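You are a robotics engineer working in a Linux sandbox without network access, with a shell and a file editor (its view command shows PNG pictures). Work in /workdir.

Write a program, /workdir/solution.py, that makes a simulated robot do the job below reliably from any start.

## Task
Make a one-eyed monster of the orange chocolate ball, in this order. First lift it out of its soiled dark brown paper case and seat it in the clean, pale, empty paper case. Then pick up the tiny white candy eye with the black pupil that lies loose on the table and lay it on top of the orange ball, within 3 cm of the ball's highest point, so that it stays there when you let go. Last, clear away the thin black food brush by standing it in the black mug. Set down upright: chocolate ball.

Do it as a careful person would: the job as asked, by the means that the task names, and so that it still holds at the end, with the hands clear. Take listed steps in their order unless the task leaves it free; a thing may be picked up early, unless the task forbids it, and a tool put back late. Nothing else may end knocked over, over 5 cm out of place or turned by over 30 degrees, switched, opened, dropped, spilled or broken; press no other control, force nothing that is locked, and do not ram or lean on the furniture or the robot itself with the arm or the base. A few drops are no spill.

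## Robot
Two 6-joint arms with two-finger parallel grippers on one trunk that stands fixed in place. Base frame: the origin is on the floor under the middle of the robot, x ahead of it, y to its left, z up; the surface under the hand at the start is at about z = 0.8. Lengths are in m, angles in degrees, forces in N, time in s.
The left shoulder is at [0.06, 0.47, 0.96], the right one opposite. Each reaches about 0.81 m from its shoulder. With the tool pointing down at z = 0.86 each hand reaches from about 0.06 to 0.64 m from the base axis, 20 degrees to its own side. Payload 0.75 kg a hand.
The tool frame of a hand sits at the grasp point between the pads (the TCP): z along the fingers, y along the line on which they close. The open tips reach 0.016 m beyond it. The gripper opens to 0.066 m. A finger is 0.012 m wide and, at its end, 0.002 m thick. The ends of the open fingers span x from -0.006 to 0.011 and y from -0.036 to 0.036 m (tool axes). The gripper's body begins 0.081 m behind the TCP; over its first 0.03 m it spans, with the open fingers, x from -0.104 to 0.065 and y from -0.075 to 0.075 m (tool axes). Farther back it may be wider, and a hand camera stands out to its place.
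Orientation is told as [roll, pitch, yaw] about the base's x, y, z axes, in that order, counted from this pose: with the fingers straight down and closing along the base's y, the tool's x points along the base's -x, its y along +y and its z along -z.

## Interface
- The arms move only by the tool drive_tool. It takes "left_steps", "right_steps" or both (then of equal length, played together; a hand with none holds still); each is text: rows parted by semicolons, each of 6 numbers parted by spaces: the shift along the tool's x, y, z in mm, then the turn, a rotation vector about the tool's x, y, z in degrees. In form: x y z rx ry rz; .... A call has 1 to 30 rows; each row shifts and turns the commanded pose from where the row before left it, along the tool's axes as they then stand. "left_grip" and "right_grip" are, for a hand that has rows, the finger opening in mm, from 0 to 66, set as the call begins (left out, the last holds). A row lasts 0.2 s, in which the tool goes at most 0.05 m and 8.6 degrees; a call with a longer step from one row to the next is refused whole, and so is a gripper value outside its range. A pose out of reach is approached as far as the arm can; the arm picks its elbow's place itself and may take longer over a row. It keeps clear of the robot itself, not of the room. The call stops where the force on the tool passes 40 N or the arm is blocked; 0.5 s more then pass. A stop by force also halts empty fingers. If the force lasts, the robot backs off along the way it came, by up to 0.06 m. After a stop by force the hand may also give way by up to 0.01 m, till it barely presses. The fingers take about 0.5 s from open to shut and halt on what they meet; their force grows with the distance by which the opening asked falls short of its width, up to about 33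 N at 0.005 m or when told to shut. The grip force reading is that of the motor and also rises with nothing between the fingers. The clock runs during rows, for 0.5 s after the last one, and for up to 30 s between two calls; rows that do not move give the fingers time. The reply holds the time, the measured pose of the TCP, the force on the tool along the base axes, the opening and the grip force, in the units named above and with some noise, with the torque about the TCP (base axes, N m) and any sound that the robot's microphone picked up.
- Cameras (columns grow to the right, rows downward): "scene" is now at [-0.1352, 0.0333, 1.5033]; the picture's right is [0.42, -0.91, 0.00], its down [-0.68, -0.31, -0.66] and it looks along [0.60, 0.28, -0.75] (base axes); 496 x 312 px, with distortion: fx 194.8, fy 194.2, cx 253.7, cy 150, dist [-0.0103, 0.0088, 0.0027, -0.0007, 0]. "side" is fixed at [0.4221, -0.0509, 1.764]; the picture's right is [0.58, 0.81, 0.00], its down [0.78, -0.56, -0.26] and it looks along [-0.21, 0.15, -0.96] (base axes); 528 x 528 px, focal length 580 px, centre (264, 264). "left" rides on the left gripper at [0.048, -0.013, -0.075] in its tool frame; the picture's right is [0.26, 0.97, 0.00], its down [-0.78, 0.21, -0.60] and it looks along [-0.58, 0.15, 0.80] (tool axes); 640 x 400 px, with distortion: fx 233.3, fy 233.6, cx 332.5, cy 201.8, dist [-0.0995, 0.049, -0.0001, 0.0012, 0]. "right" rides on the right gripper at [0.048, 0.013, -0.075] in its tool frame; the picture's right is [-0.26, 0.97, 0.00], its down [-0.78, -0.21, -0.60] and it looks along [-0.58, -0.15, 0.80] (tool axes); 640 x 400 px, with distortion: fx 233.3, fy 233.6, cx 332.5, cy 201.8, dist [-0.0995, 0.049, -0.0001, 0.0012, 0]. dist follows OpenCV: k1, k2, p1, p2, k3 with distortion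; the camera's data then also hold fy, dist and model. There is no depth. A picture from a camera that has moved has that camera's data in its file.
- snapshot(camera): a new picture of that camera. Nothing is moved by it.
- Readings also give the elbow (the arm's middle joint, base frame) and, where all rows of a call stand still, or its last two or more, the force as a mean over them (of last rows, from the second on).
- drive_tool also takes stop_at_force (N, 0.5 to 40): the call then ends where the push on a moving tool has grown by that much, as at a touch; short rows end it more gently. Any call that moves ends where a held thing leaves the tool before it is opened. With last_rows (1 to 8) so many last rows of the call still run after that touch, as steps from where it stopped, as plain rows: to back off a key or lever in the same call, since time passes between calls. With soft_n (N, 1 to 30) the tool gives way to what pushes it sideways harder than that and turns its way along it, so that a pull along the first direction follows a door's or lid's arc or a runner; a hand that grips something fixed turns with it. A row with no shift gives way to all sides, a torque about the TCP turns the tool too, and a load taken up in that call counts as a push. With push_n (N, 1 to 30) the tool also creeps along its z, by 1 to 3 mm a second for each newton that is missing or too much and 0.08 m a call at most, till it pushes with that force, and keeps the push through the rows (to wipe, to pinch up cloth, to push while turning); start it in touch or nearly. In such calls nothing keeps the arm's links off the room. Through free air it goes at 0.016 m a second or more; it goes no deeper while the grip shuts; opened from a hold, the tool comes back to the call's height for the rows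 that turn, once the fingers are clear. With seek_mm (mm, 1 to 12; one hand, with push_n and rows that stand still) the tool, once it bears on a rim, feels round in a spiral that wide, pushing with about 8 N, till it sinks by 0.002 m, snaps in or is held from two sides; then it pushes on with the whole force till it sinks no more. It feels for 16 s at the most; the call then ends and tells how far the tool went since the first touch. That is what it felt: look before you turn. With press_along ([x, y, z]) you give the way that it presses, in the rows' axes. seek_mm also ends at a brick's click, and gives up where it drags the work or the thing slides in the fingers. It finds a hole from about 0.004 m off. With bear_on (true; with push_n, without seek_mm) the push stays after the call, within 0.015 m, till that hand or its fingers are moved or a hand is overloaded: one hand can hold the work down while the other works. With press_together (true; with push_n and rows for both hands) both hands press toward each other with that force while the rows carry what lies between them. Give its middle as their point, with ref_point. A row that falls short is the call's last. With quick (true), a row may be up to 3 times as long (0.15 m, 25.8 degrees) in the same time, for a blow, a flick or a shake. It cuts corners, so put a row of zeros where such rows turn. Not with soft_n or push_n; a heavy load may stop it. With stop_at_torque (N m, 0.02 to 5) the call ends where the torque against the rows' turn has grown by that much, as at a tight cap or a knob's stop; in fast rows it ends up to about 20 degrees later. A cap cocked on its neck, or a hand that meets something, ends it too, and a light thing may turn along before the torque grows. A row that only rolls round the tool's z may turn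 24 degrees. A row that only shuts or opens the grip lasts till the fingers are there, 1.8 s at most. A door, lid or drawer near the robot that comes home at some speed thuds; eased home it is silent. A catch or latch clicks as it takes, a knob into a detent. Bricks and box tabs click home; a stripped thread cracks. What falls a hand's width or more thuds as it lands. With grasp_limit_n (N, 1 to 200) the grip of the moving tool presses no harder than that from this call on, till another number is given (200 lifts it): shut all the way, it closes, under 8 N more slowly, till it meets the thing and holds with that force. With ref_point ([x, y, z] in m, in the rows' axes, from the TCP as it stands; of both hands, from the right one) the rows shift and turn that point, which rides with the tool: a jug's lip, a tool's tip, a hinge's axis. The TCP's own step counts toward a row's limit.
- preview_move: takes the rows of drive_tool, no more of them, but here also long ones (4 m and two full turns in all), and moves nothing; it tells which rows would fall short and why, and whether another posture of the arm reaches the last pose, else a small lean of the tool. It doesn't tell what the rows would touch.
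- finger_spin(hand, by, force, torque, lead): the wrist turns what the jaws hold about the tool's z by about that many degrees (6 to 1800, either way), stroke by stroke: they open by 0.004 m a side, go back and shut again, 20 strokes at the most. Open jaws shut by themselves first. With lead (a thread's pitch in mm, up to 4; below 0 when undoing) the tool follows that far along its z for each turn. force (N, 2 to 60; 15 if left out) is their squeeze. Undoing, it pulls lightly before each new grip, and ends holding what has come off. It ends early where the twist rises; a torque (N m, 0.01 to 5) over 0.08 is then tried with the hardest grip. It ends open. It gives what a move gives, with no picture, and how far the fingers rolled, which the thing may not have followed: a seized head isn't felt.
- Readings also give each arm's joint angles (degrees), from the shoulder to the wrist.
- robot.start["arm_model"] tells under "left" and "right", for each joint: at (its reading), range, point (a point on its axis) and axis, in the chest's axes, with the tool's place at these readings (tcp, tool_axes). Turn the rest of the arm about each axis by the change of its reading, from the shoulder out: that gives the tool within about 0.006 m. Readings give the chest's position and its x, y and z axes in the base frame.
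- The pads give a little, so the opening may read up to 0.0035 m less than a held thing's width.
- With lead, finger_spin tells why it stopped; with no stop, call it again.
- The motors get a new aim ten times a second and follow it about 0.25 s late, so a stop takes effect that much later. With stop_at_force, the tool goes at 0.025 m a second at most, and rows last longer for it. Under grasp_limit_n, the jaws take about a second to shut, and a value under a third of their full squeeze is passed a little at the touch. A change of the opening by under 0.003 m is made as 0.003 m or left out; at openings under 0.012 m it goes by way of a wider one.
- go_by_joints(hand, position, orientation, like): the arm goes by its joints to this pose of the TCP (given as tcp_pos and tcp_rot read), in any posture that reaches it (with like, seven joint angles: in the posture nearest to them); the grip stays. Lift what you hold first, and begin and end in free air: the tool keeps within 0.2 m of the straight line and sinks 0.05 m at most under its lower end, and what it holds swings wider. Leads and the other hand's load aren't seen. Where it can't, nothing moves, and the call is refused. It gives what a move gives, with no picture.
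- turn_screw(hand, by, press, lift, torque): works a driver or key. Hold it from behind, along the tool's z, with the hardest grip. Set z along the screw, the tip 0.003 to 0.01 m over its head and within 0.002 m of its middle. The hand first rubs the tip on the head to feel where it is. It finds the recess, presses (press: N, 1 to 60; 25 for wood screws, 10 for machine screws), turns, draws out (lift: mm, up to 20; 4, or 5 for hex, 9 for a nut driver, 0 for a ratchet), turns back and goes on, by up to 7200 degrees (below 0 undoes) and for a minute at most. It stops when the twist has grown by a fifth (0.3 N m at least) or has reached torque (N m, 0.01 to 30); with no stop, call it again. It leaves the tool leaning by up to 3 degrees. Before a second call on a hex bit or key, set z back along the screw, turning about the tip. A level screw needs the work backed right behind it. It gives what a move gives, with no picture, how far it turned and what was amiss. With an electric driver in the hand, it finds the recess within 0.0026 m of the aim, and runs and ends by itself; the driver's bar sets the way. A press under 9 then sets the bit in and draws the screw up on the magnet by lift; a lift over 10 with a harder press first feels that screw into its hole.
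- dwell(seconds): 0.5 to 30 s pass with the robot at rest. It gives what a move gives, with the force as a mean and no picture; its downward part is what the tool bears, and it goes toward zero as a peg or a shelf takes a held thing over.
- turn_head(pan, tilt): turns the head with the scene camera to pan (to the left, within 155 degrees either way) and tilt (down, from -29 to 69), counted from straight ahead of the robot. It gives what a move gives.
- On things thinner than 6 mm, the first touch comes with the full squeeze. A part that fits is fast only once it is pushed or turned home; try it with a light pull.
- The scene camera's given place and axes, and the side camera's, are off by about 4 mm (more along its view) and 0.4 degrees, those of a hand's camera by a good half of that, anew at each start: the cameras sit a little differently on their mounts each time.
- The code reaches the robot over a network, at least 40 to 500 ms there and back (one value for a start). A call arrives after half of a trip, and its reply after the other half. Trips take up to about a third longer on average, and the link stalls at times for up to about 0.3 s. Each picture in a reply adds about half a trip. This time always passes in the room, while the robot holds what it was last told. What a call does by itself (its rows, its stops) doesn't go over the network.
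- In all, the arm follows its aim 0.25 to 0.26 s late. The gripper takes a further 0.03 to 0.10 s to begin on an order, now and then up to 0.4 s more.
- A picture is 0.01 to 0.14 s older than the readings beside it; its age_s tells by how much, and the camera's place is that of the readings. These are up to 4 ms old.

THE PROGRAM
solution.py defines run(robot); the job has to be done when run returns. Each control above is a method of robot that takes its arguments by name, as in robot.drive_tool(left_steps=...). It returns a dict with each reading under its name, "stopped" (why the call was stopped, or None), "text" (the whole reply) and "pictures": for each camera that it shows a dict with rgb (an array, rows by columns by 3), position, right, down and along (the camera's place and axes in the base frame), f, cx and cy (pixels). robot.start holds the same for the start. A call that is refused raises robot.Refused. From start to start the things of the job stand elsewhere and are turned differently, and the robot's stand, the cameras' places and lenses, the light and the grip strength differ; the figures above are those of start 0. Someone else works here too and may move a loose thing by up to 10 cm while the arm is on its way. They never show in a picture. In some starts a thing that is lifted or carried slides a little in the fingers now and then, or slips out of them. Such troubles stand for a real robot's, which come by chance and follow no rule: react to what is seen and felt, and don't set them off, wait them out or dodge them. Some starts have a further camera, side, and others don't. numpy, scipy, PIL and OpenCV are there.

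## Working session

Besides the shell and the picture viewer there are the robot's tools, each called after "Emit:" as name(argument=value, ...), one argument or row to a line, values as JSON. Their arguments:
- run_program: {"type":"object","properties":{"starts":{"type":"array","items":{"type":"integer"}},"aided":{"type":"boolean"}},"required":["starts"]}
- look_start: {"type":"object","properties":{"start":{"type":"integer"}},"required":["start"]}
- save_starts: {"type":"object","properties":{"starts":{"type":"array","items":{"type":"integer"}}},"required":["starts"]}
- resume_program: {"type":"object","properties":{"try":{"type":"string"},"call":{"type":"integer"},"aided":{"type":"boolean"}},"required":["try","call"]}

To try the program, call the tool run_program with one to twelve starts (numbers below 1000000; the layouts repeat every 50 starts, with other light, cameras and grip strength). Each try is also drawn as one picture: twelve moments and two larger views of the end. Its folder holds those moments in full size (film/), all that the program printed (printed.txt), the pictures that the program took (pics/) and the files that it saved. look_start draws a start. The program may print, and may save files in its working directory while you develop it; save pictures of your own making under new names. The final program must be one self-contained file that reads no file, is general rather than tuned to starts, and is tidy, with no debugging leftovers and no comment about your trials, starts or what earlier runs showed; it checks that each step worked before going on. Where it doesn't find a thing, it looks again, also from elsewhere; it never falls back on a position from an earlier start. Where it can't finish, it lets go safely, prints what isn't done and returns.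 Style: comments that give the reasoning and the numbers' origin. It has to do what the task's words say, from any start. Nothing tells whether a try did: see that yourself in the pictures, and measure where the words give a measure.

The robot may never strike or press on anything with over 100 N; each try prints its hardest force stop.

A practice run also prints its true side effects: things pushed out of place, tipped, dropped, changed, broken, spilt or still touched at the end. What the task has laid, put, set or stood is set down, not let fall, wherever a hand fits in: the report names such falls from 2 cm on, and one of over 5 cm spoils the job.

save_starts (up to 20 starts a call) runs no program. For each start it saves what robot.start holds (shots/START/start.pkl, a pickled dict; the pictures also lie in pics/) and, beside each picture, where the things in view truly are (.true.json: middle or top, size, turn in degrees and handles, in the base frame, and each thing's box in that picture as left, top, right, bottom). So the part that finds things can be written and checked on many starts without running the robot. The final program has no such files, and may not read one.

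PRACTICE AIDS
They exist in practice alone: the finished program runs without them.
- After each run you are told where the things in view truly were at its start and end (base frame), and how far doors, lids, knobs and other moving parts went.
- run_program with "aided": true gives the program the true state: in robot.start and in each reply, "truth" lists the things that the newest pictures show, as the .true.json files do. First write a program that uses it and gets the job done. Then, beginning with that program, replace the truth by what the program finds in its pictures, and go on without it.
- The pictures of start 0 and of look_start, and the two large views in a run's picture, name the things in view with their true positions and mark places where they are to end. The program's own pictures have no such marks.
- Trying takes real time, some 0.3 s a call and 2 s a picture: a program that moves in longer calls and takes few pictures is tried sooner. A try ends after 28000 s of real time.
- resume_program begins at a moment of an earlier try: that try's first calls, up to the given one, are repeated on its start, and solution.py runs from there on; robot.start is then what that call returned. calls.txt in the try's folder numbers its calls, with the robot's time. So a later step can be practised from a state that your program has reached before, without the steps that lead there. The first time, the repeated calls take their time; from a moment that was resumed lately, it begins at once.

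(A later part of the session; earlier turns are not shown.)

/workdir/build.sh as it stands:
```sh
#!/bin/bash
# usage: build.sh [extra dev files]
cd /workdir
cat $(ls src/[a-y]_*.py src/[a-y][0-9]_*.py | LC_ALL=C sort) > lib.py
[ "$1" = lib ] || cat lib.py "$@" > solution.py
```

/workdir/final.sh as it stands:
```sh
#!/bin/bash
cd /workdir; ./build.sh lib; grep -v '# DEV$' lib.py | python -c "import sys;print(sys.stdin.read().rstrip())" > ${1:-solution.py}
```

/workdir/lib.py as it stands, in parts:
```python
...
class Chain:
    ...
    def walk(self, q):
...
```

```bash
cd /workdir && sed -n 1350,1770p /tmp/final.py
```

```text
            enough = min(0.02, gap(start), gap(goal)) - 0.002
            # A load is kept low, so that a slip is a short fall; else the way leads over anything.
            lowest = min(arm.pose(start)[0][2], arm.pose(goal)[0][2]) if self.hold else SAFE_Z
            for height in np.arange(lowest, 1.2, 0.012):
                marks = np.array([start] + [arm.raised(q, height) for q in between] + [goal])
                gone = np.r_[0, np.cumsum(np.abs(np.diff(marks, axis=0) * LEVERS).max(1))]
                stops = np.linspace(0, gone[-1], int(gone[-1] / pace) + 2)[1:]
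                path = np.column_stack([np.interp(stops, gone, joint) for joint in marks.T])
                if all(arm.leeway(q) > -np.radians(3.5) and gap(q) >= enough for q in path):
                    return arm.follow(lift[1:] + list(path))
        raise Trouble("the %s arm finds no free way" % arm.side)

    def park(self, arm):
        if not parked(arm):
            self.travel(arm, posture(arm, *PARK))

    def hands_are_clear(self):
        return not self.hold and all(map(parked, self.arms))

    def hover(self, arm, tip, tool):
        """Bring one hand to a pose in free air, with the other out of its way."""
        self.park(self.arms[arm is self.arms[0]])
        goal = arm.joints(tip, tool)
        if goal is None:
            raise Trouble("the %s arm doesn't reach" % arm.side)
        self.travel(arm, goal)

    # ------------------------------------------------------------ looking

    def survey(self):
        """Calibrate on a round of pictures of the table, and find the things in them."""
        room, views = self.room, []
        for arm in self.arms:
            arm.jump(posture(arm, *PARK))
        for arm in self.arms:
            own = []
            for pose in SURVEY:
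                self.travel(arm, posture(arm, *pose))
                own.append(arm.look())
            self.park(arm)
            calibrate_mount(arm, own)
            views += own
        calibrate_joints(self.arms, views)
        self.robot.turn_head(pan=5, tilt=52)
        head = self.head_view()
        room.front, room.seat = table_front(head), "soiled case"
        for name in FINDERS:
            room.lost[name] = np.array([0.36, MIRROR_Y, TABLE])
            sights = [(*sight, view) for view in views for sight in self.find(name, view)]
            for _, place, view in agreed(sights):
                self.note(name, place, view)
        room.knots = [place for view in views for _, place in self.new_blots(view)
                      if apart(place, room.at.get("eye", UP)) > MOVED]
        shifts = [room.at[name] - place for name in ("ball", "clean case", "mug") if name in room.at
                  for _, place in self.find(name, head, around(room.at[name], 0.03))[:1]]
        self.head_shift = np.median(shifts, 0) * [1, 1, 0] if shifts else np.zeros(3)
        self.surveyed = True

    def find(self, name, view, zone=ZONE):
        """A finder's sights, less those beyond the table's edge and those on other things."""
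        others = {"mug": (), "clean case": ("mug", "soiled case"),
                  "eye": ("mug", "ball") + CASES}.get(name, ("mug",))
        return [(score, place) for score, place in FINDERS[name](view, zone)
                if middle_of(place)[0] > self.room.front - 0.012
                and not self.room.covers(middle_of(place), view, others)]

    def new_blots(self, view, zone=ZONE):
        """The blots on the table itself that aren't known yet."""
        room = self.room
        for name in {"mug", *CASES} & set(room.at):
            for z in np.arange(room.at[name][2], TABLE + 0.01, -0.02):
                view.hide(at_height(room.at[name], z), MUG_R + 0.003 * (name == "mug"))
        return [(score, place) for score, place in find_blots(view, zone)
                if place[0] > room.front and all(apart(place, knot) > 0.008 for knot in room.knots)]

    def note(self, name, place, view):
        self.room.note(name, place)
        if name == "mug":
            self.room.handle &= handle_places(place, view)

    def head_view(self):
        view = View(self.robot.snapshot(camera="scene")["pictures"]["scene"])
        view.place += self.head_shift
        for arm in self.arms:
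            arm.mask_links(view)
        return view

    def sight(self, name, view):
        """Where a view shows a thing that may have been moved by 10 cm, or None."""
        before = self.room.at[name]
        places = [place for _, place in self.find(name, view, around(middle_of(before), 0.14))]
        if name in ("ball", "eye", "clean case") and not places:
            places = [place for _, place in FINDERS[name](view, around(before, MOVED), wary=False)]
        if name == "brush" and not places and any(      # with neither end in sight it can't be traced
                brush_nearby(view, first + BRUSH_GRIP * unit(last - first), unit(last - first)) is not None
                for first, last in (before, before[::-1])):
            places = [before]
        # A part of the brush doesn't always tell which end is which.
        either_way = places + [place[::-1] for place in places if name == "brush"]
        return ([place for place in either_way if apart(place, before) < MOVED] + places + [None])[0]

    def measure(self, name, view):
        """Note where a view shows a thing that should be in it. If it has moved, plans are void."""
        before, place = self.room.at[name], self.sight(name, view)
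        if place is None:
            raise self.room.lose(name)
        self.note(name, place, view)
        if apart(place, before) > MOVED:
            raise Trouble("the %s has moved" % name)
        return place

    def watch_mug(self):
        """The mug is tall enough to be in a hand's way, so the head checks on it where it can."""
        view, mug = self.head_view(), self.room.at["mug"]
        place, contrast = self.sight("mug", view), mug_contrast(view, mug)
        # In place its foot has a contrast of 0.7 or more, 40 mm off one of 0.5 or less.
        if contrast < 0.55 or (place is not None and 2 * MOVED < apart(place, mug) and not contrast > 0.7):
            self.room.note("mug", mug if place is None else place)
            raise self.room.lose("mug")

    def view_of(self, spot, distance=0.25, yaw=None):
        """A picture with a spot in the band that the fingers leave free, 7 degrees off their line.

        It is taken from about that yaw, else from the side of a shoulder; None if no hand can.
        """
        options = []
        for arm, lean, turn in itertools.product(self.arms, (10, 25, 40), (0, -30, 30)):
            facing = arm.bearing(spot) if yaw is None else np.radians(yaw)
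            tool = attitude(facing + np.radians(turn), np.radians(lean))
            tip = spot - tool @ (distance * SIGHT + arm.lens_place)
            merit = self.room.merit(arm, [(tip, tool)], hand_points(arm.opening))
            options.append((merit - lean / 100 - abs(turn) / 500 - apart(tip, arm.pose()[0]) / 3,
                            arm, tip, tool))
        merit, arm, tip, tool = best(options)
        if merit > -5:
            with contextlib.suppress(Trouble):
                self.hover(arm, tip, tool)
                return arm.look()
        return None

    def views_of(self, spot, distance):
        """Pictures of a spot from several sides, each taken only when it is asked for."""
        return filter(None, (self.view_of(spot, distance, yaw) for yaw in (None, 0, 110, -110)))

    def scan(self, hint):
        """Pictures of a place, and then outward from it over all of the zone."""
        yield from self.views_of(hint, 0.22)
        # The free band covers 0.12 by 0.3 m of the table; each place comes into several pictures.
        spots = level_grid(np.add(ZONE, [0.04, 0, 0.06, 0]), hint[2], 0.08)[:, ::2].reshape(-1, 3)
        yield from filter(None, map(self.view_of, sorted(spots, key=lambda spot: apart(spot, hint))))

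    def search(self, name):
        for view in self.scan(at_height(self.room.lost[name], MUG_Z if name == "mug" else TABLE)):
            for _, place in self.find(name, view):
                return self.note(name, place, view)
        raise Missing("the %s is nowhere to be seen" % name)

    # ------------------------------------------------------------ holding

    def pick_up(self, arm, name, newtons, widths, load):
        """Shut the open jaws on a thing; load is its outline, from the tips in tool axes."""
        mm = arm.mm
        arm.grip(0, newtons)
        if arm.opening > widths[1]:     # their friction on the table may have stalled them
            arm.grip(0, newtons + 12)
        if not widths[0] < arm.opening < widths[1]:
            arm.grip(mm)
            arm.rise(0.045)
            raise self.room.lose(name)
        self.hold = Hold(arm, name, self.room.at.pop(name), *arm.pose(), arm.opening, mm)
        arm.load = load

    def still_held(self):
        return self.hold.arm.opening > 0.6 * self.hold.width

    def check_hold(self):
        if not self.still_held():
            raise Trouble("the %s has slipped out" % self.hold.name)

    def ball_in_hand(self, view):
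        """Where a hand's picture shows the ball between the fingers, in tool axes; else None."""
        tip, tool = view.arm.pose()
        way, share = fit_ball(view, tip - 0.005 * tool[:, 2] - view.place)
        held = (view.place + way - tip) @ tool
        return held if share > 0.3 and np.linalg.norm(held) < 0.02 else None

    def let_go(self, place, name=None):
        """Open the jaws, note where (and as what) the thing should now be, and draw the hand back."""
        hold, arm = self.hold, self.hold.arm
        for _ in range(3):
            tip = arm.pose()[0]
            arm.grip(hold.mm)
            if arm.opening > hold.mm / 1000 - 0.0018:
                self.hold, arm.load = None, np.empty((0, 3))
                if place is not None:
                    self.room.note(name or hold.name, place)
                arm.rise(0.045)
                if hold.name != "ball" or self.ball_in_hand(arm.look()) is None:
                    return
                arm.slide(tip, step=0.006, free=False)      # its case is wedged on the fingers
            # Higher up there is more room. The gripper may also have left out a change of under
            # 3 mm; a firmer grip makes the change larger.
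            self.hold = hold
            arm.grip(0, BALL_SQUEEZE + 8)
            arm.rise(0.004)
        raise Trouble("the fingers don't come free")

    def put_back(self, aside=False):
        """Set the held thing down where it was taken, or next to there if need be or if told so."""
        hold, arm, options = self.hold, self.hold.arm, []
        points = np.vstack([hand_points(hold.mm / 1000), arm.load])
        points = points[(hold.tip + points @ hold.tool.T)[:, 2] > TABLE + 0.008]
        own = [name for name in self.room.on_spot(hold.place) if name in CASES]
        for shift in [*0.09 * circle(12)] + ([] if aside else [np.zeros(3), *0.05 * circle(8)]):
            poses = [(hold.tip + shift + z * UP, hold.tool) for z in (0, 0.05)]
            merit = self.room.merit(arm, poses, points, () if shift.any() else own)
            if not shift.any() or np.min(hold.place[..., 0]) + shift[0] > self.room.front + 0.02:
                options.append((merit - 40 * np.linalg.norm(shift), shift))
        _, shift = best(options)
        tip = hold.tip + shift
        if apart(arm.pose()[0], tip) > 0.005:
            # Up first: the load may be down in a case that is no longer counted on.
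            arm.rise(max(tip[2] + 0.05 - arm.pose()[0][2], 0))
            self.hover(arm, tip + 0.05 * UP, hold.tool)
        self.check_hold()
        arm.lower(tip + 0.004 * UP, hold.tool, 0.016)    # it may have slid down in the fingers
        if hold.name == "ball":     # at full depth the fingers would jam in a case as they open
            arm.lower(arm.pose()[0] + 0.004 * UP, hold.tool, past=0)
        self.let_go(hold.place + shift)

    def recover(self):
        """After trouble: put back what is held, and get both hands clear."""
        if self.hold:
            arm = self.hold.arm
            arm.send([arm.aim] * 3)     # time for the jaws to shut if they are empty
            if self.still_held():
                self.put_back()
            else:
                name, tip = self.hold.name, arm.pose()[0]
                # The hand has gone on by some 50 mm since the thing fell.
                back = self.hold.tip - tip
                self.room.lost[name] = tip + back * 0.05 / max(np.linalg.norm(back), 0.05)
                if name == "ball":
                    self.room.foot, self.room.upright = -UP, False
                self.let_go(None)
        for arm in self.arms:
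            if arm.pose()[0][2] < TABLE + 0.04:
                arm.rise(0.045)
            self.park(arm)
            arm.jump(posture(arm, *PARK))


# ---------------------------------------------------------------- the job

BRUSH_LEAN = np.radians(22)     # in the mug, where it then has 17 mm of play all round
LEANS = np.radians(range(10, 60, 5))    # at more, the gripper's body would meet the table


def ball_cost(lean, tilt):
    """A small lean leaves the hand more room. From 20 degrees on, the ball would tip over."""
    return 0.6 * lean + (tilt / np.radians(12)) ** 2


def eye_cost(lean, tilt):
    """Beyond a lean of 20 degrees the pads barely reach the eye's rim; it may land a little tilted."""
    return 0.6 * lean + 3 * max(lean - np.radians(20), 0) + (tilt / np.radians(22)) ** 2


def ball_grasp(ball, tool):
    """The tips reach 6.5 mm past the ball's middle; any deeper, they would meet the case's wall."""
    return ball + tool @ [-0.001, 0, 0.0065]


def flat_grasp(base, tool):
    """The tips' lowest corners are level with a flat thing's base, and short of its middle.

    The pads' edges slope up from there, so what they cover 1 mm above the table has its middle
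    2.4 mm ahead of the corners at a lean of 10 degrees, and 0.5 mm at 35.
    """
    edge = np.copysign(1, tool[2, 0]) * tool[:, 0]
    return base + TIP_HALF * edge - (0.0032 - 0.0048 * edge[2]) * unit(at_height(edge, 0))


class Job(Worker):
    """The three steps. Each has a check that goes by a fresh picture."""

    def cornered(self, name):
        """No grasp has room. Unless the mug has gone meanwhile, the next may pass closer by things."""
        self.watch_mug()
        self.room.daring = min(self.room.daring + 0.004, 0.012)
        return Trouble("neither hand can take the %s to its place" % name)

    def plan_transfer(self, name, start, end, grasp, mm, cost, base=-UP):
        """The arm and the two tool axes for taking a thing, whose base faces this way, to end.

        cost is given the hand's lean at start and the thing's tilt at end.
        """
        room, options = self.room, []
        for arm in self.arms:
            picks = [pick for lean in LEANS for pick in room.grasps(arm, start, lean, grasp, mm, [name])]
            puts = [best(room.grasps(arm, end, lean, grasp, mm, [name])) for lean in LEANS]
            options += [(0.8 * min(first, last) + 0.1 * (first + last)
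                         - cost(lean_of(pick), tilt_of(put @ pick.T @ base)), arm, pick, put)
                        for first, pick in picks for last, put in puts if min(first, last) > -5]
        if not options:
            raise self.cornered(name)
        return best(options)[1:]

    def inspect(self, arm, name, tip, tool, mm):
        """Measure a thing from where the hand stands off before it goes to tip."""
        self.hover(arm, stand_off(tip, tool), tool)
        if arm.mm != mm:
            arm.grip(mm)
        place = self.measure(name, arm.look())
        self.watch_mug()
        return place

    def deliver(self, name, go_to, find):
        """Take the held thing to another, and follow if that has been moved meanwhile.

        go_to brings the hand to the noted place and returns the tool axes for it; find gives
        the place that the hand's camera shows there, or None.
        """
        room, hold = self.room, self.hold
        for _ in range(4):
            before = room.at[name]
            tool = go_to(before)
            self.check_hold()
            place = find(before)
            if place is not None and apart(place, before) < MOVED:
                return place, tool
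            if place is None:
                place = self.sight(name, self.head_view())
            if place is None:       # the arm may hide it from the head
                self.hover(hold.arm, hold.tip + 0.045 * UP, hold.tool)
                place = self.sight(name, self.head_view())
            if place is None:
                raise room.lose(name)
            room.note(name, place)
        raise room.lose(name)

    # ------------------------------------------------------------ the ball

    def move_ball(self, aside=False):
        """Take the ball to the clean case, or turn it upright in there, or set it aside from there."""
        room = self.room
        seat = at_height(room.at["clean case"], BALL_Z)
        arm, pick, put = self.plan_transfer("ball", room.at["ball"], seat, ball_grasp, FULL_OPEN,
                                            ball_cost, room.foot)
        if room.seat != "clean case":
            self.inspect(arm, "clean case", ball_grasp(seat, put), put, FULL_OPEN)
        ball = self.inspect(arm, "ball", ball_grasp(room.at["ball"], pick), pick, FULL_OPEN)
        # 20 mm higher the jaws have 4 mm of play, and the ball's size gives its distance to 1 mm.
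        arm.slide(ball_grasp(ball, pick) + 0.02 * UP, pick, within=0.0015)
        ball = self.measure("ball", arm.look())
        tip = ball_grasp(ball, pick)
        arm.slide(tip + 0.018 * UP, pick, within=0.001)
        arm.slide(tip, pick, step=0.004, free=False)
        if np.linalg.norm(tip - arm.pose()[0]) > 0.005:
            raise Trouble("the fingers haven't got round the ball")
        seat = at_height(room.at["clean case"], BALL_Z)
        held, foot = (ball - arm.pose()[0]) @ pick * [1, 0, 1], room.foot @ pick
        skin = BALL_R * np.vstack([UP, -UP, circle(8), 0.7 * (circle(8) - UP), 0.7 * (circle(8) + UP)]) @ pick
        self.pick_up(arm, "ball", BALL_SQUEEZE, (0.058, 0.0655), held + skin)
        room.seat = None
        if aside:
            return self.put_back(aside)

        def look_at_hand():
            """Note where the ball is between the fingers, for it may slide; the picture without it."""
            view, (tip, tool) = arm.look(), arm.pose()
            shown = self.ball_in_hand(view)
            if shown is not None:
                held[:], arm.load = shown, shown + skin
            view.hide(tip + tool @ held, BALL_R)
            return view

        def go_to(case):
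            # 22 mm above the rims a slip is a short fall, and the ball has room to slide in the fingers.
            _, tool = best(room.grasps(arm, at_height(case, BALL_Z), lean_of(put), ball_grasp, FULL_OPEN))
            self.hover(arm, at_height(case, BALL_Z + 0.050) - tool @ held, tool)
            return tool

        def find(case):
            rhythm, place = find_pleats(look_at_hand(), case)
            if rhythm < 0.24:       # a rim that the ball half hides has 0.3 or more, wood up to 0.2
                return None
            # Half a rim is good to 3 mm; within that, the earlier look at all of it counts.
            return case if apart(place, case) < 0.003 else place

        seen = True
        if not room.upright:
            seen, foot = self.see_foot(seat + 0.09 * UP, held, foot)
            _, put = best((merit - ball_cost(0, tilt_of(tool @ foot)) - 99 * (merit < -5), tool)
                          for lean in LEANS
                          for merit, tool in room.grasps(arm, seat, lean, ball_grasp, FULL_OPEN))
        case, put = self.deliver("clean case", go_to, find)
        room.note("clean case", case)
        seat = at_height(case, BALL_Z)
        arm.slide(seat + 0.016 * UP - put @ held, put, step=0.008, within=0.003)
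        look_at_hand()
        # Seated, it would take the fingertips 4 mm into the case, where they can wedge in the
        # pleats. So they stop that short, and 2 mm more for what the arm's height may be off.
        if arm.lower(seat + 0.006 * UP - put @ held, put, past=0):
            arm.lower(arm.pose()[0] + 0.004 * UP, put, past=0)
        self.let_go(seat)
        # Within 15 degrees it drops onto its foot; else it may roll on, but keeps the direction.
        tilt = tilt_of(put @ foot)
        room.upright = seen and tilt < np.radians(15)
        room.foot = rot(max(tilt, FOOT_TILT) * heading(np.arctan2(*(put @ foot)[1::-1]) - np.pi / 2)) @ -UP
        if tilt < np.radians(15):
            room.foot = -UP

    def see_foot(self, place, held, guess):
        """Show the held ball to the other hand: whether its foot was seen, and its way in tool axes."""
        room, arm = self.room, self.hold.arm
        other = self.arms[arm is self.arms[0]]

        def poses(hand, offset):
            """The ways in which a hand can have place at an offset from its tips."""
            points = np.vstack([hand_points(hand.opening), hand.load])
```

```bash
cd /workdir && sed -n 1770,2194p /tmp/final.py
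```

```text
            points = np.vstack([hand_points(hand.opening), hand.load])
            tools = [attitude(hand.bearing(place) + np.radians(turn), np.radians(lean))
                     for turn in range(-75, 76, 15) for lean in range(20, 111, 10)]
            return [(place - tool @ offset, tool) for tool in tools
                    if room.merit(hand, [(place - tool @ offset, tool)], points) > 0.2]

        # Each pair of poses in which the hands face each other shows one side of the ball.
        pairs = [(-(seeing[1] @ SIGHT) @ shown[1], shown, seeing) for shown, seeing in
                 itertools.product(poses(arm, held), poses(other, 0.2 * SIGHT + other.lens_place))
                 if shown[1][:, 2] @ seeing[1][:, 2] < 0.2]
        ways = tilts(np.pi, 0.25)[..., 2]
        chance = np.exp(3 * ways @ guess) * np.sinc(np.arccos(ways[:, 2]) / np.pi)    # evens out the grid
        for _ in range(4 if pairs else 0):
            _, side, shown, seeing = best((chance @ (ways @ pair[0] > 0.72), *pair) for pair in pairs)
            self.hover(arm, *shown)
            self.check_hold()
            self.travel(other, other.joints(*seeing))
            view = other.look()
            way, share = fit_ball(view, place - view.place)
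            clearness, foot = find_foot(view, view.place + way)
            if share > 0.3 and clearness > 0.25:    # shadows and highlights reach 0.2
                return True, foot @ arm.pose()[1]
            chance *= np.where(ways @ side > 0.72, 0.1, 1)
        return False, unit(chance @ ways)

    def find_seat(self):
        """See which case the ball is in, if any, after it has been set down or has fallen."""
        room = self.room
        for view in self.views_of(room.at["ball"], 0.18):
            ball = self.measure("ball", view)
            view.hide(ball, BALL_R)
            rhythm, case = find_pleats(view, ball)
            # The case leaves the ball 4 mm of play. Lace, too, stays under this much rhythm.
            if rhythm > 0.32 and apart(case, ball) < 0.008:
                room.seat = min(CASES, key=lambda name: apart(room.at[name], ball))
                return room.note("ball", ball)
        room.seat, ball = "table", room.at["ball"]
        # On the table it needs 70 mm from a case's axis, so a case that was nearer has been moved.
        if apart(room.at["soiled case"], ball) < 0.07:
            room.at["soiled case"] = at_height(ball + 0.07 * unit(room.at["soiled case"] - ball), CASE_Z)
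        if apart(room.at["clean case"], ball) < 0.065:
            raise room.lose("clean case")

    def seat(self):
        if self.room.seat is None:
            self.find_seat()
        return self.room.seat

    def ball_is_seated(self):
        return self.seat() == "clean case" and self.room.upright

    # ------------------------------------------------------------ the eye

    def search_eye(self):
        """Find the eye wherever it has rolled to, and however it lies."""
        room, blots = self.room, []
        hint = at_height(room.lost["eye"], TABLE)
        cases = sorted(CASES, key=lambda case: apart(room.at[case], hint))
        for view in itertools.chain(self.scan(hint), *(self.look_under(case, hint) for case in cases)):
            for score, place in self.find("eye", view)[:1]:
                # A faint sight may be a speck, unless it shows in the same place from elsewhere.
                if score > 0.3 or any(self.find("eye", other, around(place, 0.007))
                                      for other in self.views_of(place, 0.18)):
                    return room.note("eye", place)
            blots += [(score, place, view) for score, place in self.new_blots(view)]
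            if len(agreed(blots)) >= 2:
                blot = agreed(blots)[-1][1]
                blots = [sight for sight in blots if apart(sight[1], blot) > MOVED]
                close = [place for other in self.views_of(blot, 0.18)
                         for _, place in self.new_blots(other, around(blot, MOVED))[:1]]
                if len(close) >= 2:
                    self.topple_eye(np.mean(close, 0))
        raise Missing("the eye is nowhere to be seen")

    def nudge(self, stroke, mm, without, shun=np.zeros(3)):
        """Draw the fingertips slowly along the table; False if no hand has room for it.

        stroke gives, for a hand's tool axes, the places that they pass. The jaws are set across shun.
        """
        room, options = self.room, []
        for arm, turn, lean in itertools.product(self.arms, range(-60, 61, 15), (10, 25)):
            tool = attitude(arm.bearing(stroke(np.eye(3))[0]) + np.radians(turn), np.radians(lean))
            poses = [(at_height(place, z), tool) for place in stroke(tool) for z in (place[2], SAFE_Z)]
            merit = room.merit(arm, poses, hand_points(mm / 1000), without)
            options.append((merit - lean / 30 - 3 * abs(tool[:, 1] @ shun), arm, tool))
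        merit, arm, tool = best(options)
        if merit < -5:
            return False
        places = stroke(tool)
        self.hover(arm, at_height(places[0], SAFE_Z), tool)
        arm.grip(mm, 8)
        arm.slide(places[0] + 0.012 * UP, tool, within=0.002)
        arm.slide(places[0], tool, step=0.004, within=0.0015)
        for place in [*places[1:], places[-1] + 0.005 * unit(places[-2] - places[-1]) + 0.01 * UP]:
            arm.slide(place, tool, step=0.004, free=False)
        arm.rise(0.045)
        return True

    def topple_eye(self, blot):
        """Take a new blot for the eye on its edge, and push it over with the pads, 8 mm up.

        It leans to one side, and pushed from there it only slides; so the pads go to and fro.
        Along its plane it only rolls; the next push then goes across the way that it has rolled.
        """
        room = self.room
        rolled = at_height(blot - room.knots[-1], 0) if room.knots else np.zeros(3)
        shun = unit(rolled) if 0 < np.linalg.norm(rolled) < 0.06 else np.zeros(3)
        room.knots.append(blot)     # if it doesn't move, it is something else
        self.make_room(blot)
        first = at_height(blot, TABLE + 0.008)
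        # It has 20 mm of play between the pads, so the way back pushes it by 6 mm.
        for away in (blot - room.at["ball"], room.at["ball"] - blot):
            if self.nudge(lambda tool: first + np.outer(np.copysign([0, 0.032, 0.006], tool[:, 1] @ away),
                                                        tool[:, 1]), AJAR, (), shun):
                room.lost["eye"] = blot
                raise Trouble("the eye may have stood on its edge")

    def shift_case(self, name, place, length):
        """Push a case by this length away from a place; in all by 35 mm at most, of the 50 allowed."""
        room, case = self.room, self.room.at[name]
        length = min(length, 0.035 - room.pushed[name])
        out, moved = unit(at_height(place - case, 0)), room.on_spot(case)
        # The tips pass over the eye; where they meet the rim, the shut fingers are 15 mm thick.
        touch = at_height(case, TABLE + 0.016) + (CASE_R + 0.0075) * out
        stroke = (touch + 0.012 * out, touch - length * out)
        if length > 0.005 and self.nudge(lambda _: stroke, 0, moved + ["eye"]):
            room.pushed[name] += length
            room.at.update({name: room.at[name] - length * out for name in moved})

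    def make_room(self, eye):
        for name in CASES:      # 60 mm from a case's axis the open fingers have room from most sides
            spare = apart(self.room.at[name], eye) - 2 * self.room.daring
            if spare < 0.05:
                self.shift_case(name, eye, min(0.062 - spare, 0.025))

    def look_under(self, name, hint):
        """Pictures of what a case's rim has hidden on the side toward hint."""
        case = self.room.at[name]
        self.shift_case(name, hint, 0.025)
        yield from self.views_of(at_height(case, TABLE) + 0.035 * unit(at_height(hint - case, 0)), 0.18)

    def take_eye(self, arm, pick):
        """Grip the eye by its rim; returns where the middle of its base then is, in tool axes."""
        room, eye = self.room, at_height(self.room.at["eye"], TABLE)
        eye = at_height(self.inspect(arm, "eye", flat_grasp(eye, pick), pick, AJAR), TABLE)
        views = [arm.view]

        def look_again(floor):
            """The fingers' shadows may blot it out or mimic it; then an earlier look has to do."""
            views.insert(0, arm.look())
            places = (place for view in views
                      for score, place in find_eyes(view, around(eye, MOVED), floor + EYE_H, wary=False)
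                      if score > 0.17 + 20 * apart(place, eye))
            return at_height(next(places, eye), floor)

        arm.slide(flat_grasp(eye, pick) + 0.012 * UP, pick, within=0.0015)
        eye = look_again(TABLE)
        for _ in range(6):
            tip = flat_grasp(eye, pick)
            arm.slide(tip + 0.008 * UP, pick, within=0.0015)
            if not arm.lower(tip, pick):
                raise Trouble("the fingers don't meet the table")
            # The touch tells the table's height as this arm reads it, and so the eye's distance.
            eye = look_again(eye[2] + arm.pose()[0][2] - tip[2])
            miss = (flat_grasp(eye, pick) - arm.pose()[0]) @ pick
            # The more the pads lean, the less they cover; across, the jaws centre the eye by themselves.
            if abs(miss[0]) < 0.0025 * np.cos(lean_of(pick)) ** 2 and abs(miss[1]) < 0.0045:
                break
            arm.rise(0.008)
        else:
            raise Trouble("the fingers don't come down on either side of the eye")
        held = (eye - arm.pose()[0]) @ arm.pose()[1] * [1, 0, 1]
        # The pads give 1.4 mm. A narrower hold is up on the eye's dome, and would soon slip off it.
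        self.pick_up(arm, "eye", EYE_SQUEEZE, (0.0086 - 0.002 * room.whim, 0.012), held[None])
        return held

    def place_eye(self):
        room = self.room
        if "eye" in room.lost:
            self.search_eye()
        eye = at_height(room.at["eye"], TABLE)
        self.make_room(eye)
        top = room.at["ball"] + BALL_R * UP
        arm, pick, put = self.plan_transfer("eye", eye, top, flat_grasp, AJAR, eye_cost)
        # Seen from where the eye will be let go, the ball's place shares the arm's errors there.
        ball = self.inspect(arm, "ball", top, put, AJAR)
        arm.slide(ball + (BALL_R + 0.015) * UP, put)
        self.measure("ball", arm.look())
        held = self.take_eye(arm, pick)

        def release_point(ball, tool):
            # Fingers that touch the ball would rock it as they open, and an eye that falls by 4 mm
            # may tumble off. So they stop between the two; heights are known to about 1 mm.
            return ball + (BALL_R + 0.0018) * UP - tool @ held

        def go_to(ball):
            _, tool = best(room.grasps(arm, ball + BALL_R * UP, lean_of(put), flat_grasp, AJAR))
            self.carry_low(arm, release_point(ball, tool) + 0.003 * UP, tool)
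            return tool

        ball, put = self.deliver("ball", go_to, lambda _: self.sight("ball", arm.look()))
        room.note("ball", ball)
        tip = release_point(ball, put)
        for attempt in range(4):
            # At long reach a joint may stick for 6 mm, so here the picture tells more than a touch.
            arm.lower(tip, put, past=0, touch=0.007)
            here = arm.pose()[0]
            if apart(here, tip) < 0.002 + 0.0007 * attempt and here[2] > tip[2] - 0.001:
                break
        self.check_hold()
        self.let_go(ball + (BALL_R + EYE_H) * UP)

    def carry_low(self, arm, tip, tool):
        """Carry the eye along the table, round what is in the way, and up only next to the ball.

        Only the last 4 mm of the fingers hold it. Should it slip out, it drops flat from down
        there, whereas from higher up it would tumble and roll away.
        """
        room, (here, now) = self.room, arm.pose()
        points, turn = np.vstack([hand_points(arm.opening), arm.load]), rotvec(tool @ now.T)
        start = at_height(here, max(self.hold.tip[2], TABLE + 0.002) + 0.012)   # 5 mm over the brush
        # The way up, 65 mm beside the ball's top and over it: shares of those 65 mm, and heights.
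        climb = ((1, -0.025), (0.95, 0.007), (0.5, 0.013), (0, 0.009), (0, 0.002))
        routes = []
        for aside, bow in itertools.product(0.065 * circle(12), (0, 0.04, -0.04, 0.08, -0.08)):
            way = at_height(tip + aside, start[2]) - start
            parts = np.linspace(0, 1, int(np.hypot(np.linalg.norm(way), 2.2 * bow) / 0.02) + 2)
            across = bow * unit(np.cross(UP, way))
            routes.append([(start + part * way + np.sin(np.pi * part) * across, rot(turn * part) @ now)
                           for part in parts]
                          + [(tip + share * aside + z * UP, tool) for share, z in climb])
        for route in sorted(routes, key=len):
            if all(place[0] >= min(room.front + 0.03, start[0])
                   and room.clearance(place, axes, points) > 0.002 for place, axes in route[:-1]):
                path = [arm.joints(*pose) for pose in route]
                if all(q is not None for q in path):
                    return arm.follow(path)
        self.hover(arm, tip + 0.012 * UP, tool)

    def eye_is_on_ball(self):
        """Look at the ball's top if the eye was put there, or slipped out near it."""
        room = self.room
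        last, reach = (room.lost["eye"], 0.07) if "eye" in room.lost else (room.at["eye"], 0.026)
        if apart(last, room.at["ball"]) > reach:
            return False
        for view in itertools.islice(self.views_of(room.at["ball"], 0.2), 3):
            clearness, place = eye_on_ball(view, self.measure("ball", view))
            if clearness > 0.13:
                room.note("eye", place)
                return True
        if "eye" in room.at:
            room.lose("eye")
        return False

    def fish_eye(self):
        """An eye that fell near the ball and shows nowhere may be under it; False if that is ruled out."""
        room, needs = self.room, ("mug", "ball", "clean case")
        if room.fished or apart(room.lost.get("eye", UP), room.at.get("ball", -np.ones(3))) > 0.12:
            return False
        room.fished = True
        if self.achieve(lambda: self.move_ball(aside=True), lambda: self.seat() != "clean case", needs):
            self.achieve(self.clear_case, self.case_is_clear, needs, attempts=8)
        return True

    def case_is_clear(self):
        for view in self.views_of(at_height(self.room.at["clean case"], TABLE), 0.18):
            case = self.measure("clean case", view)
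            for score, place in find_eyes(view, around(case, 0.03), TABLE + 0.005, wary=False)[:1]:
                if score > 0.3:     # the pleats reach 0.2
                    self.room.note("eye", place)
                    return False
        return True

    def clear_case(self):
        """Take the eye out of the clean case, or first drag it to where the fingers have room."""
        room, options = self.room, []
        eye, case = at_height(room.at["eye"], TABLE), at_height(room.at["clean case"], TABLE)
        if apart(eye, case) < 0.008:
            arm, pick, _ = self.plan_transfer("eye", eye, eye, flat_grasp, AJAR, eye_cost)
            self.take_eye(arm, pick)
            return self.put_back(aside=True)
        # One fingertip bears on the eye, and the other is outside the far wall. As the jaws narrow
        # to 34 mm the case can't follow, so the eye slides to its middle.
        out = unit(eye - case)
        for arm, turn, lean in itertools.product(self.arms, (90, -90, 75, -75, 105, -105), (0, 10, 20)):
            tool = attitude(np.arctan2(out[1], out[0]) + np.radians(turn), np.radians(lean))
            tip = eye + EYE_H * UP - 0.0345 * np.sign(tool[:, 1] @ out) * tool[:, 1]
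            merit = room.merit(arm, approach(tip, tool), hand_points(0.066), ("clean case", "eye"))
            options.append((merit - lean / 50 - abs(abs(turn) - 90) / 50, arm, tip, tool))
        merit, arm, tip, tool = best(options)
        if merit < -5:
            raise self.cornered("eye")
        tip = tip + at_height(self.inspect(arm, "clean case", tip, tool, FULL_OPEN) - case, 0)
        arm.slide(tip + 0.008 * UP, tool, within=0.0015)
        arm.lower(tip, tool, touch=0.003)
        arm.grip(34, 8)
        arm.rise(0.045)

    # ------------------------------------------------------------ the brush

    def plan_standing(self, arm, ends, mug):
        """(merit, tip, tool) at which a brush, given by its ends in the hand, stands in the mug."""
        way = unit(ends[1] - ends[0])
        pitch = np.arctan2(way[0], way[2])
        points, options = hand_points(AJAR / 1000), []
        for turn in range(-180, 180, 15):
            # Leaning from the hand, the brush tips out of the jaws and onto the rim by itself.
            tool = attitude(arm.bearing(mug) + np.radians(turn), pitch - np.sign(pitch) * BRUSH_LEAN)
            down = tool @ way
            foot = at_height(mug + down * (MUG_Z - MUG_FLOOR) / 2 / -down[2], MUG_FLOOR)
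            tip = foot - tool @ ends[1]
            poses = [(tip, tool), (tip + 0.115 * UP, tool), (stand_off(tip, tool), tool)]
            options.append((self.room.merit(arm, poses, points, ["brush"]) - abs(turn) / 500, tip, tool))
        return best(options)

    def stow_brush(self):
        room, options = self.room, []
        for view in itertools.islice(self.views_of(room.at["mug"], 0.25), 1):
            self.measure("mug", view)
        mug = room.at["mug"]

        def grasp(ends, tool, along=BRUSH_GRIP):
            return flat_grasp(at_height(ends[0] + along * unit(ends[1] - ends[0]), TABLE), tool)

        # The hand may face along the brush or against it. The bristles belong on top (order 1).
        for arm, order, facing, lean in itertools.product(self.arms, (1, -1), (1, -1), range(0, 50, 10)):
            ends = room.at["brush"][::order]
            way = facing * (ends[1] - ends[0])
            pick = attitude(np.arctan2(way[1], way[0]), np.radians(facing * lean))
            tip = grasp(ends, pick)
            poses = approach(tip, pick) + [(stand_off(grasp(ends, pick, 0.015), pick), pick)]
            merit = room.merit(arm, poses, hand_points(AJAR / 1000), ["brush"])
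            if merit > -5:
                merit = min(merit, self.plan_standing(arm, (ends - tip) @ pick, room.at["mug"])[0])
                options.append((merit + 0.3 * order + 0.05 * facing - abs(lean - 20) / 200, arm, order, pick))
        if not options or best(options)[0] < -5:
            raise self.cornered("brush")
        _, arm, order, pick = best(options)

        # The look is aimed nearer to the end than the grasp, so that no finger hides that end.
        ends = self.inspect(arm, "brush", grasp(room.at["brush"][::order], pick, 0.015), pick, AJAR)[::order]
        arm.slide(grasp(ends, pick) + 0.012 * UP, pick, within=0.002)
        way = unit(ends[1] - ends[0])
        shift = brush_nearby(arm.look(), ends[0] + BRUSH_GRIP * way, way)
        if shift is None:
            raise room.lose("brush")
        ends = ends + shift
        if not arm.lower(grasp(ends, pick), pick):
            raise Trouble("the fingers don't meet the table")
        ends = (ends - grasp(ends, pick)) @ pick
        self.pick_up(arm, "brush", BRUSH_SQUEEZE, (0.002, 0.008), np.linspace(*ends, 12))
        merit, tip, put = self.plan_standing(arm, ends, mug)
        if merit < -5:
            raise Trouble("this hand can't stand the brush in the mug")
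        self.hover(arm, tip + 0.115 * UP, put)
        self.check_hold()
        self.watch_mug()
        arm.slide(tip + 0.015 * UP, put)
        self.check_hold()
        arm.lower(tip, put)
        self.watch_mug()
        self.let_go(mug + 0.04 * UP, "standing brush")

    def brush_is_in_mug(self):
        room = self.room
        if "standing brush" not in room.at:
            return False
        for view in self.views_of(room.at["mug"], 0.22):
            dark = standing_brush(view, self.measure("mug", view))
            if dark > 0.31:     # the brush is 0.4 to 0.7 darker, the edge of a shadow up to a quarter
                return True
        del room.at["standing brush"]
        room.lost["brush"] = room.at["mug"]
        raise Trouble("the brush doesn't show in the mug")

    # ------------------------------------------------------------ all of it

    def achieve(self, step, check, needs=(), attempts=16):
        """Try a step until its check passes; needs names the things whose places it goes by."""
        self.room.daring = 0.0
        for attempt in range(attempts + 1):
            self.room.whim = min(0.12 * max(attempt - 1, 0), 0.4)
            try:
                if self.troubled:
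                    self.recover()
                    self.troubled = False
                for name in needs:
                    if name in self.room.lost:
                        self.search(name)
                if check():
                    return True
                if attempt < attempts:
                    step()
            # The last three come from a picture in which a fit finds nothing to go by.
            except (Trouble, self.robot.Refused, ValueError, LookupError, cv2.error) as trouble:
                print("Trouble:", trouble)
                self.troubled = True
            except Missing as missing:
                print("Giving up:", missing)
                break
        return False


def run(robot):
    job = Job(robot)
    ball, eye, brush = ("seating the ball in the clean case", "laying the eye on the ball",
                        "standing the brush in the mug")
    steps = {ball: (job.move_ball, job.ball_is_seated, ("mug", "ball", "clean case")),
             eye: (job.place_eye, job.eye_is_on_ball, ("mug", "ball")),
             brush: (job.stow_brush, job.brush_is_in_mug, ("mug", "brush"))}
    undone = list(steps)
    if job.achieve(job.survey, lambda: job.surveyed, attempts=3):
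        while undone:
            if job.achieve(*steps[undone[0]]):
                del undone[0]
            elif undone[0] == eye and job.fish_eye():
                undone.insert(0, ball)
            else:
                break
    # The eye lies loose on a ball that may rock, so it gets one more look when all else is over.
    if not undone and not job.achieve(*steps[eye]):
        undone = [eye]
    if not job.achieve(job.recover, job.hands_are_clear, attempts=3):
        undone.append("getting the hands clear")
    print("Not done: " + "; ".join(undone) if undone else "All done.")
```

```bash
cd /workdir && cat > /tmp/unused.py <<'E'
import ast,re,sys,collections
src=open(sys.argv[1]).read(); t=ast.parse(src)
loads=collections.Counter()
for n in ast.walk(t):
    if isinstance(n,ast.Name) and isinstance(n.ctx,ast.Load): loads[n.id]+=1
    if isinstance(n,ast.Attribute) and isinstance(n.ctx,ast.Load): loads[n.attr]+=1
for n in ast.walk(t):
    if isinstance(n,(ast.FunctionDef,ast.ClassDef)) and not loads[n.name] and not n.name.startswith('__'): print('def',n.name)
    if isinstance(n,(ast.Import,ast.ImportFrom)):
        for a in n.names:
            if not loads[a.asname or a.name]: print('import',a.name)
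    if isinstance(n,ast.Attribute) and isinstance(n.ctx,ast.Store) and not loads[n.attr]: print('attr',n.attr)
for n in t.body:
    if isinstance(n,ast.Assign):
        for x in ast.walk(n):
            if isinstance(x,ast.Name) and isinstance(x.ctx,ast.Store) and not loads[x.id]: print('const',x.id)
import builtins
glob={x.id for n in t.body if isinstance(n,ast.Assign) for x in ast.walk(n) if isinstance(x,ast.Name)}|{n.name for n in t.body if isinstance(n,(ast.FunctionDef,ast.ClassDef))}|{a.asname or a.name for n in t.body if isinstance(n,(ast.Import,ast.ImportFrom)) for a in n.names}|set(dir(builtins))
def funcs(b):
    for n in b:
        if isinstance(n,ast.FunctionDef): yield n
        if isinstance(n,ast.ClassDef): yield from funcs(n.body)
for f in funcs(t.body):
    st={x.id for x in ast.walk(f) if isinstance(x,ast.Name) and isinstance(x.ctx,ast.Store)}|{x.arg for x in ast.walk(f) if isinstance(x,ast.arg)}|{x.name for x in ast.walk(f) if isinstance(x,(ast.FunctionDef,ast.ExceptHandler)) and x is not f}
    ld={x.id for x in ast.walk(f) if isinstance(x,ast.Name) and isinstance(x.ctx,ast.Load)}
    u=st-ld-{'_','self',None}
    if u: print('unused in',f.name,u)
    m=ld-st-glob
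    if m: print('UNDEFINED in',f.name,m)
E
python /tmp/unused.py /tmp/final.py; grep -n '# DEV$' lib.py | cut -c1-140 | head -50
```

```text
379:        self.squeeze = reply[self.side + "_finger_force"]  # DEV
513:            print("# touch", 1000 * (self.pose()[0] - tip), 1000 * lag)  # DEV
717:    print("# cal", left)  # DEV
1120:    print("# brush nearby", dark.max(), 1000 * shifts[dark.argmax()])  # DEV
1405:            print("# found", name, 1000 * room.at.get(name, UP).ravel())  # DEV
1412:        print("# head", 1000 * np.array(shifts).ravel(), room.front)  # DEV
1453:        print("# sight", name, [1000 * (place - before).ravel() for place in places])  # DEV
1472:        print("# mug contrast", contrast)  # DEV
1512:                print("# search", name, _, 1000 * place.ravel())  # DEV
1524:        print("# grip", name, arm.opening, arm.squeeze)  # DEV
1544:        print("# in hand", 1000 * held, view.opening, share)  # DEV
1667:        merit, arm, pick, put = best(options)  # DEV
1668:        print("# plan", name, arm.side, np.degrees(lean_of(pick)), merit, round(np.degrees(lean_of(put))), round(np.degrees(tilt_of(put
1721:        print("# miss", 1000 * (tip - arm.pose()[0]) @ pick)  # DEV
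1749:            print("# pleats", rhythm, 1000 * (place - case))  # DEV
1761:            print("# foot", foot, np.degrees(lean_of(put)), np.degrees(tilt_of(put @ foot)))  # DEV
1806:            print("# see foot", np.degrees([np.arccos(side @ guess), lean_of(shown[1]), lean_of(seeing[1])]), share, clearness, np.degr
1819:            print("# seated", rhythm, 1000 * (case - ball), ball[2])  # DEV
1848:                print("# search eye", [score, 1000 * place])  # DEV
1854:            print("# blots", [(score, 1000 * place[:2]) for score, place, v in blots if v is view])  # DEV
1860:                print("# close", 1000 * blot, 1000 * np.array(close).ravel())  # DEV
1956:            print("# eye miss", 1000 * miss, 1000 * eye[2], [[round(float(s), 2) for s, _ in find_eyes(v, around(eye, MOVED), eye[2] + 
1999:            print("# over ball", 1000 * (here - tip), False)  # DEV
2029:                    print("# low route", len(path))  # DEV
2041:            print("# eye on ball", clearness, 1000 * (place - room.at["ball"]))  # DEV
2063:                print("# in case", score, 1000 * (place - case))  # DEV
2086:        print("# plan drag", merit, arm.side, np.degrees(lean_of(tool)))  # DEV
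2135:        print("# plan brush", arm.side, _, order, 0, np.degrees(lean_of(pick)))  # DEV
2150:        print("# plan standing", merit)  # DEV
2168:            print("# brush in mug", dark)  # DEV
2225:    robot.snapshot(camera="scene")  # DEV
```

```bash
cd /workdir && ./final.sh && cmp solution.py /tmp/final.py && python -c "import ast;ast.parse(open('solution.py').read());print('ok')" && md5sum solution.py && cp solution.py /workdir/final_v1.py.bak
```

```text
ok
0502ebaec9823828eb526f0fc79904b6  solution.py
```

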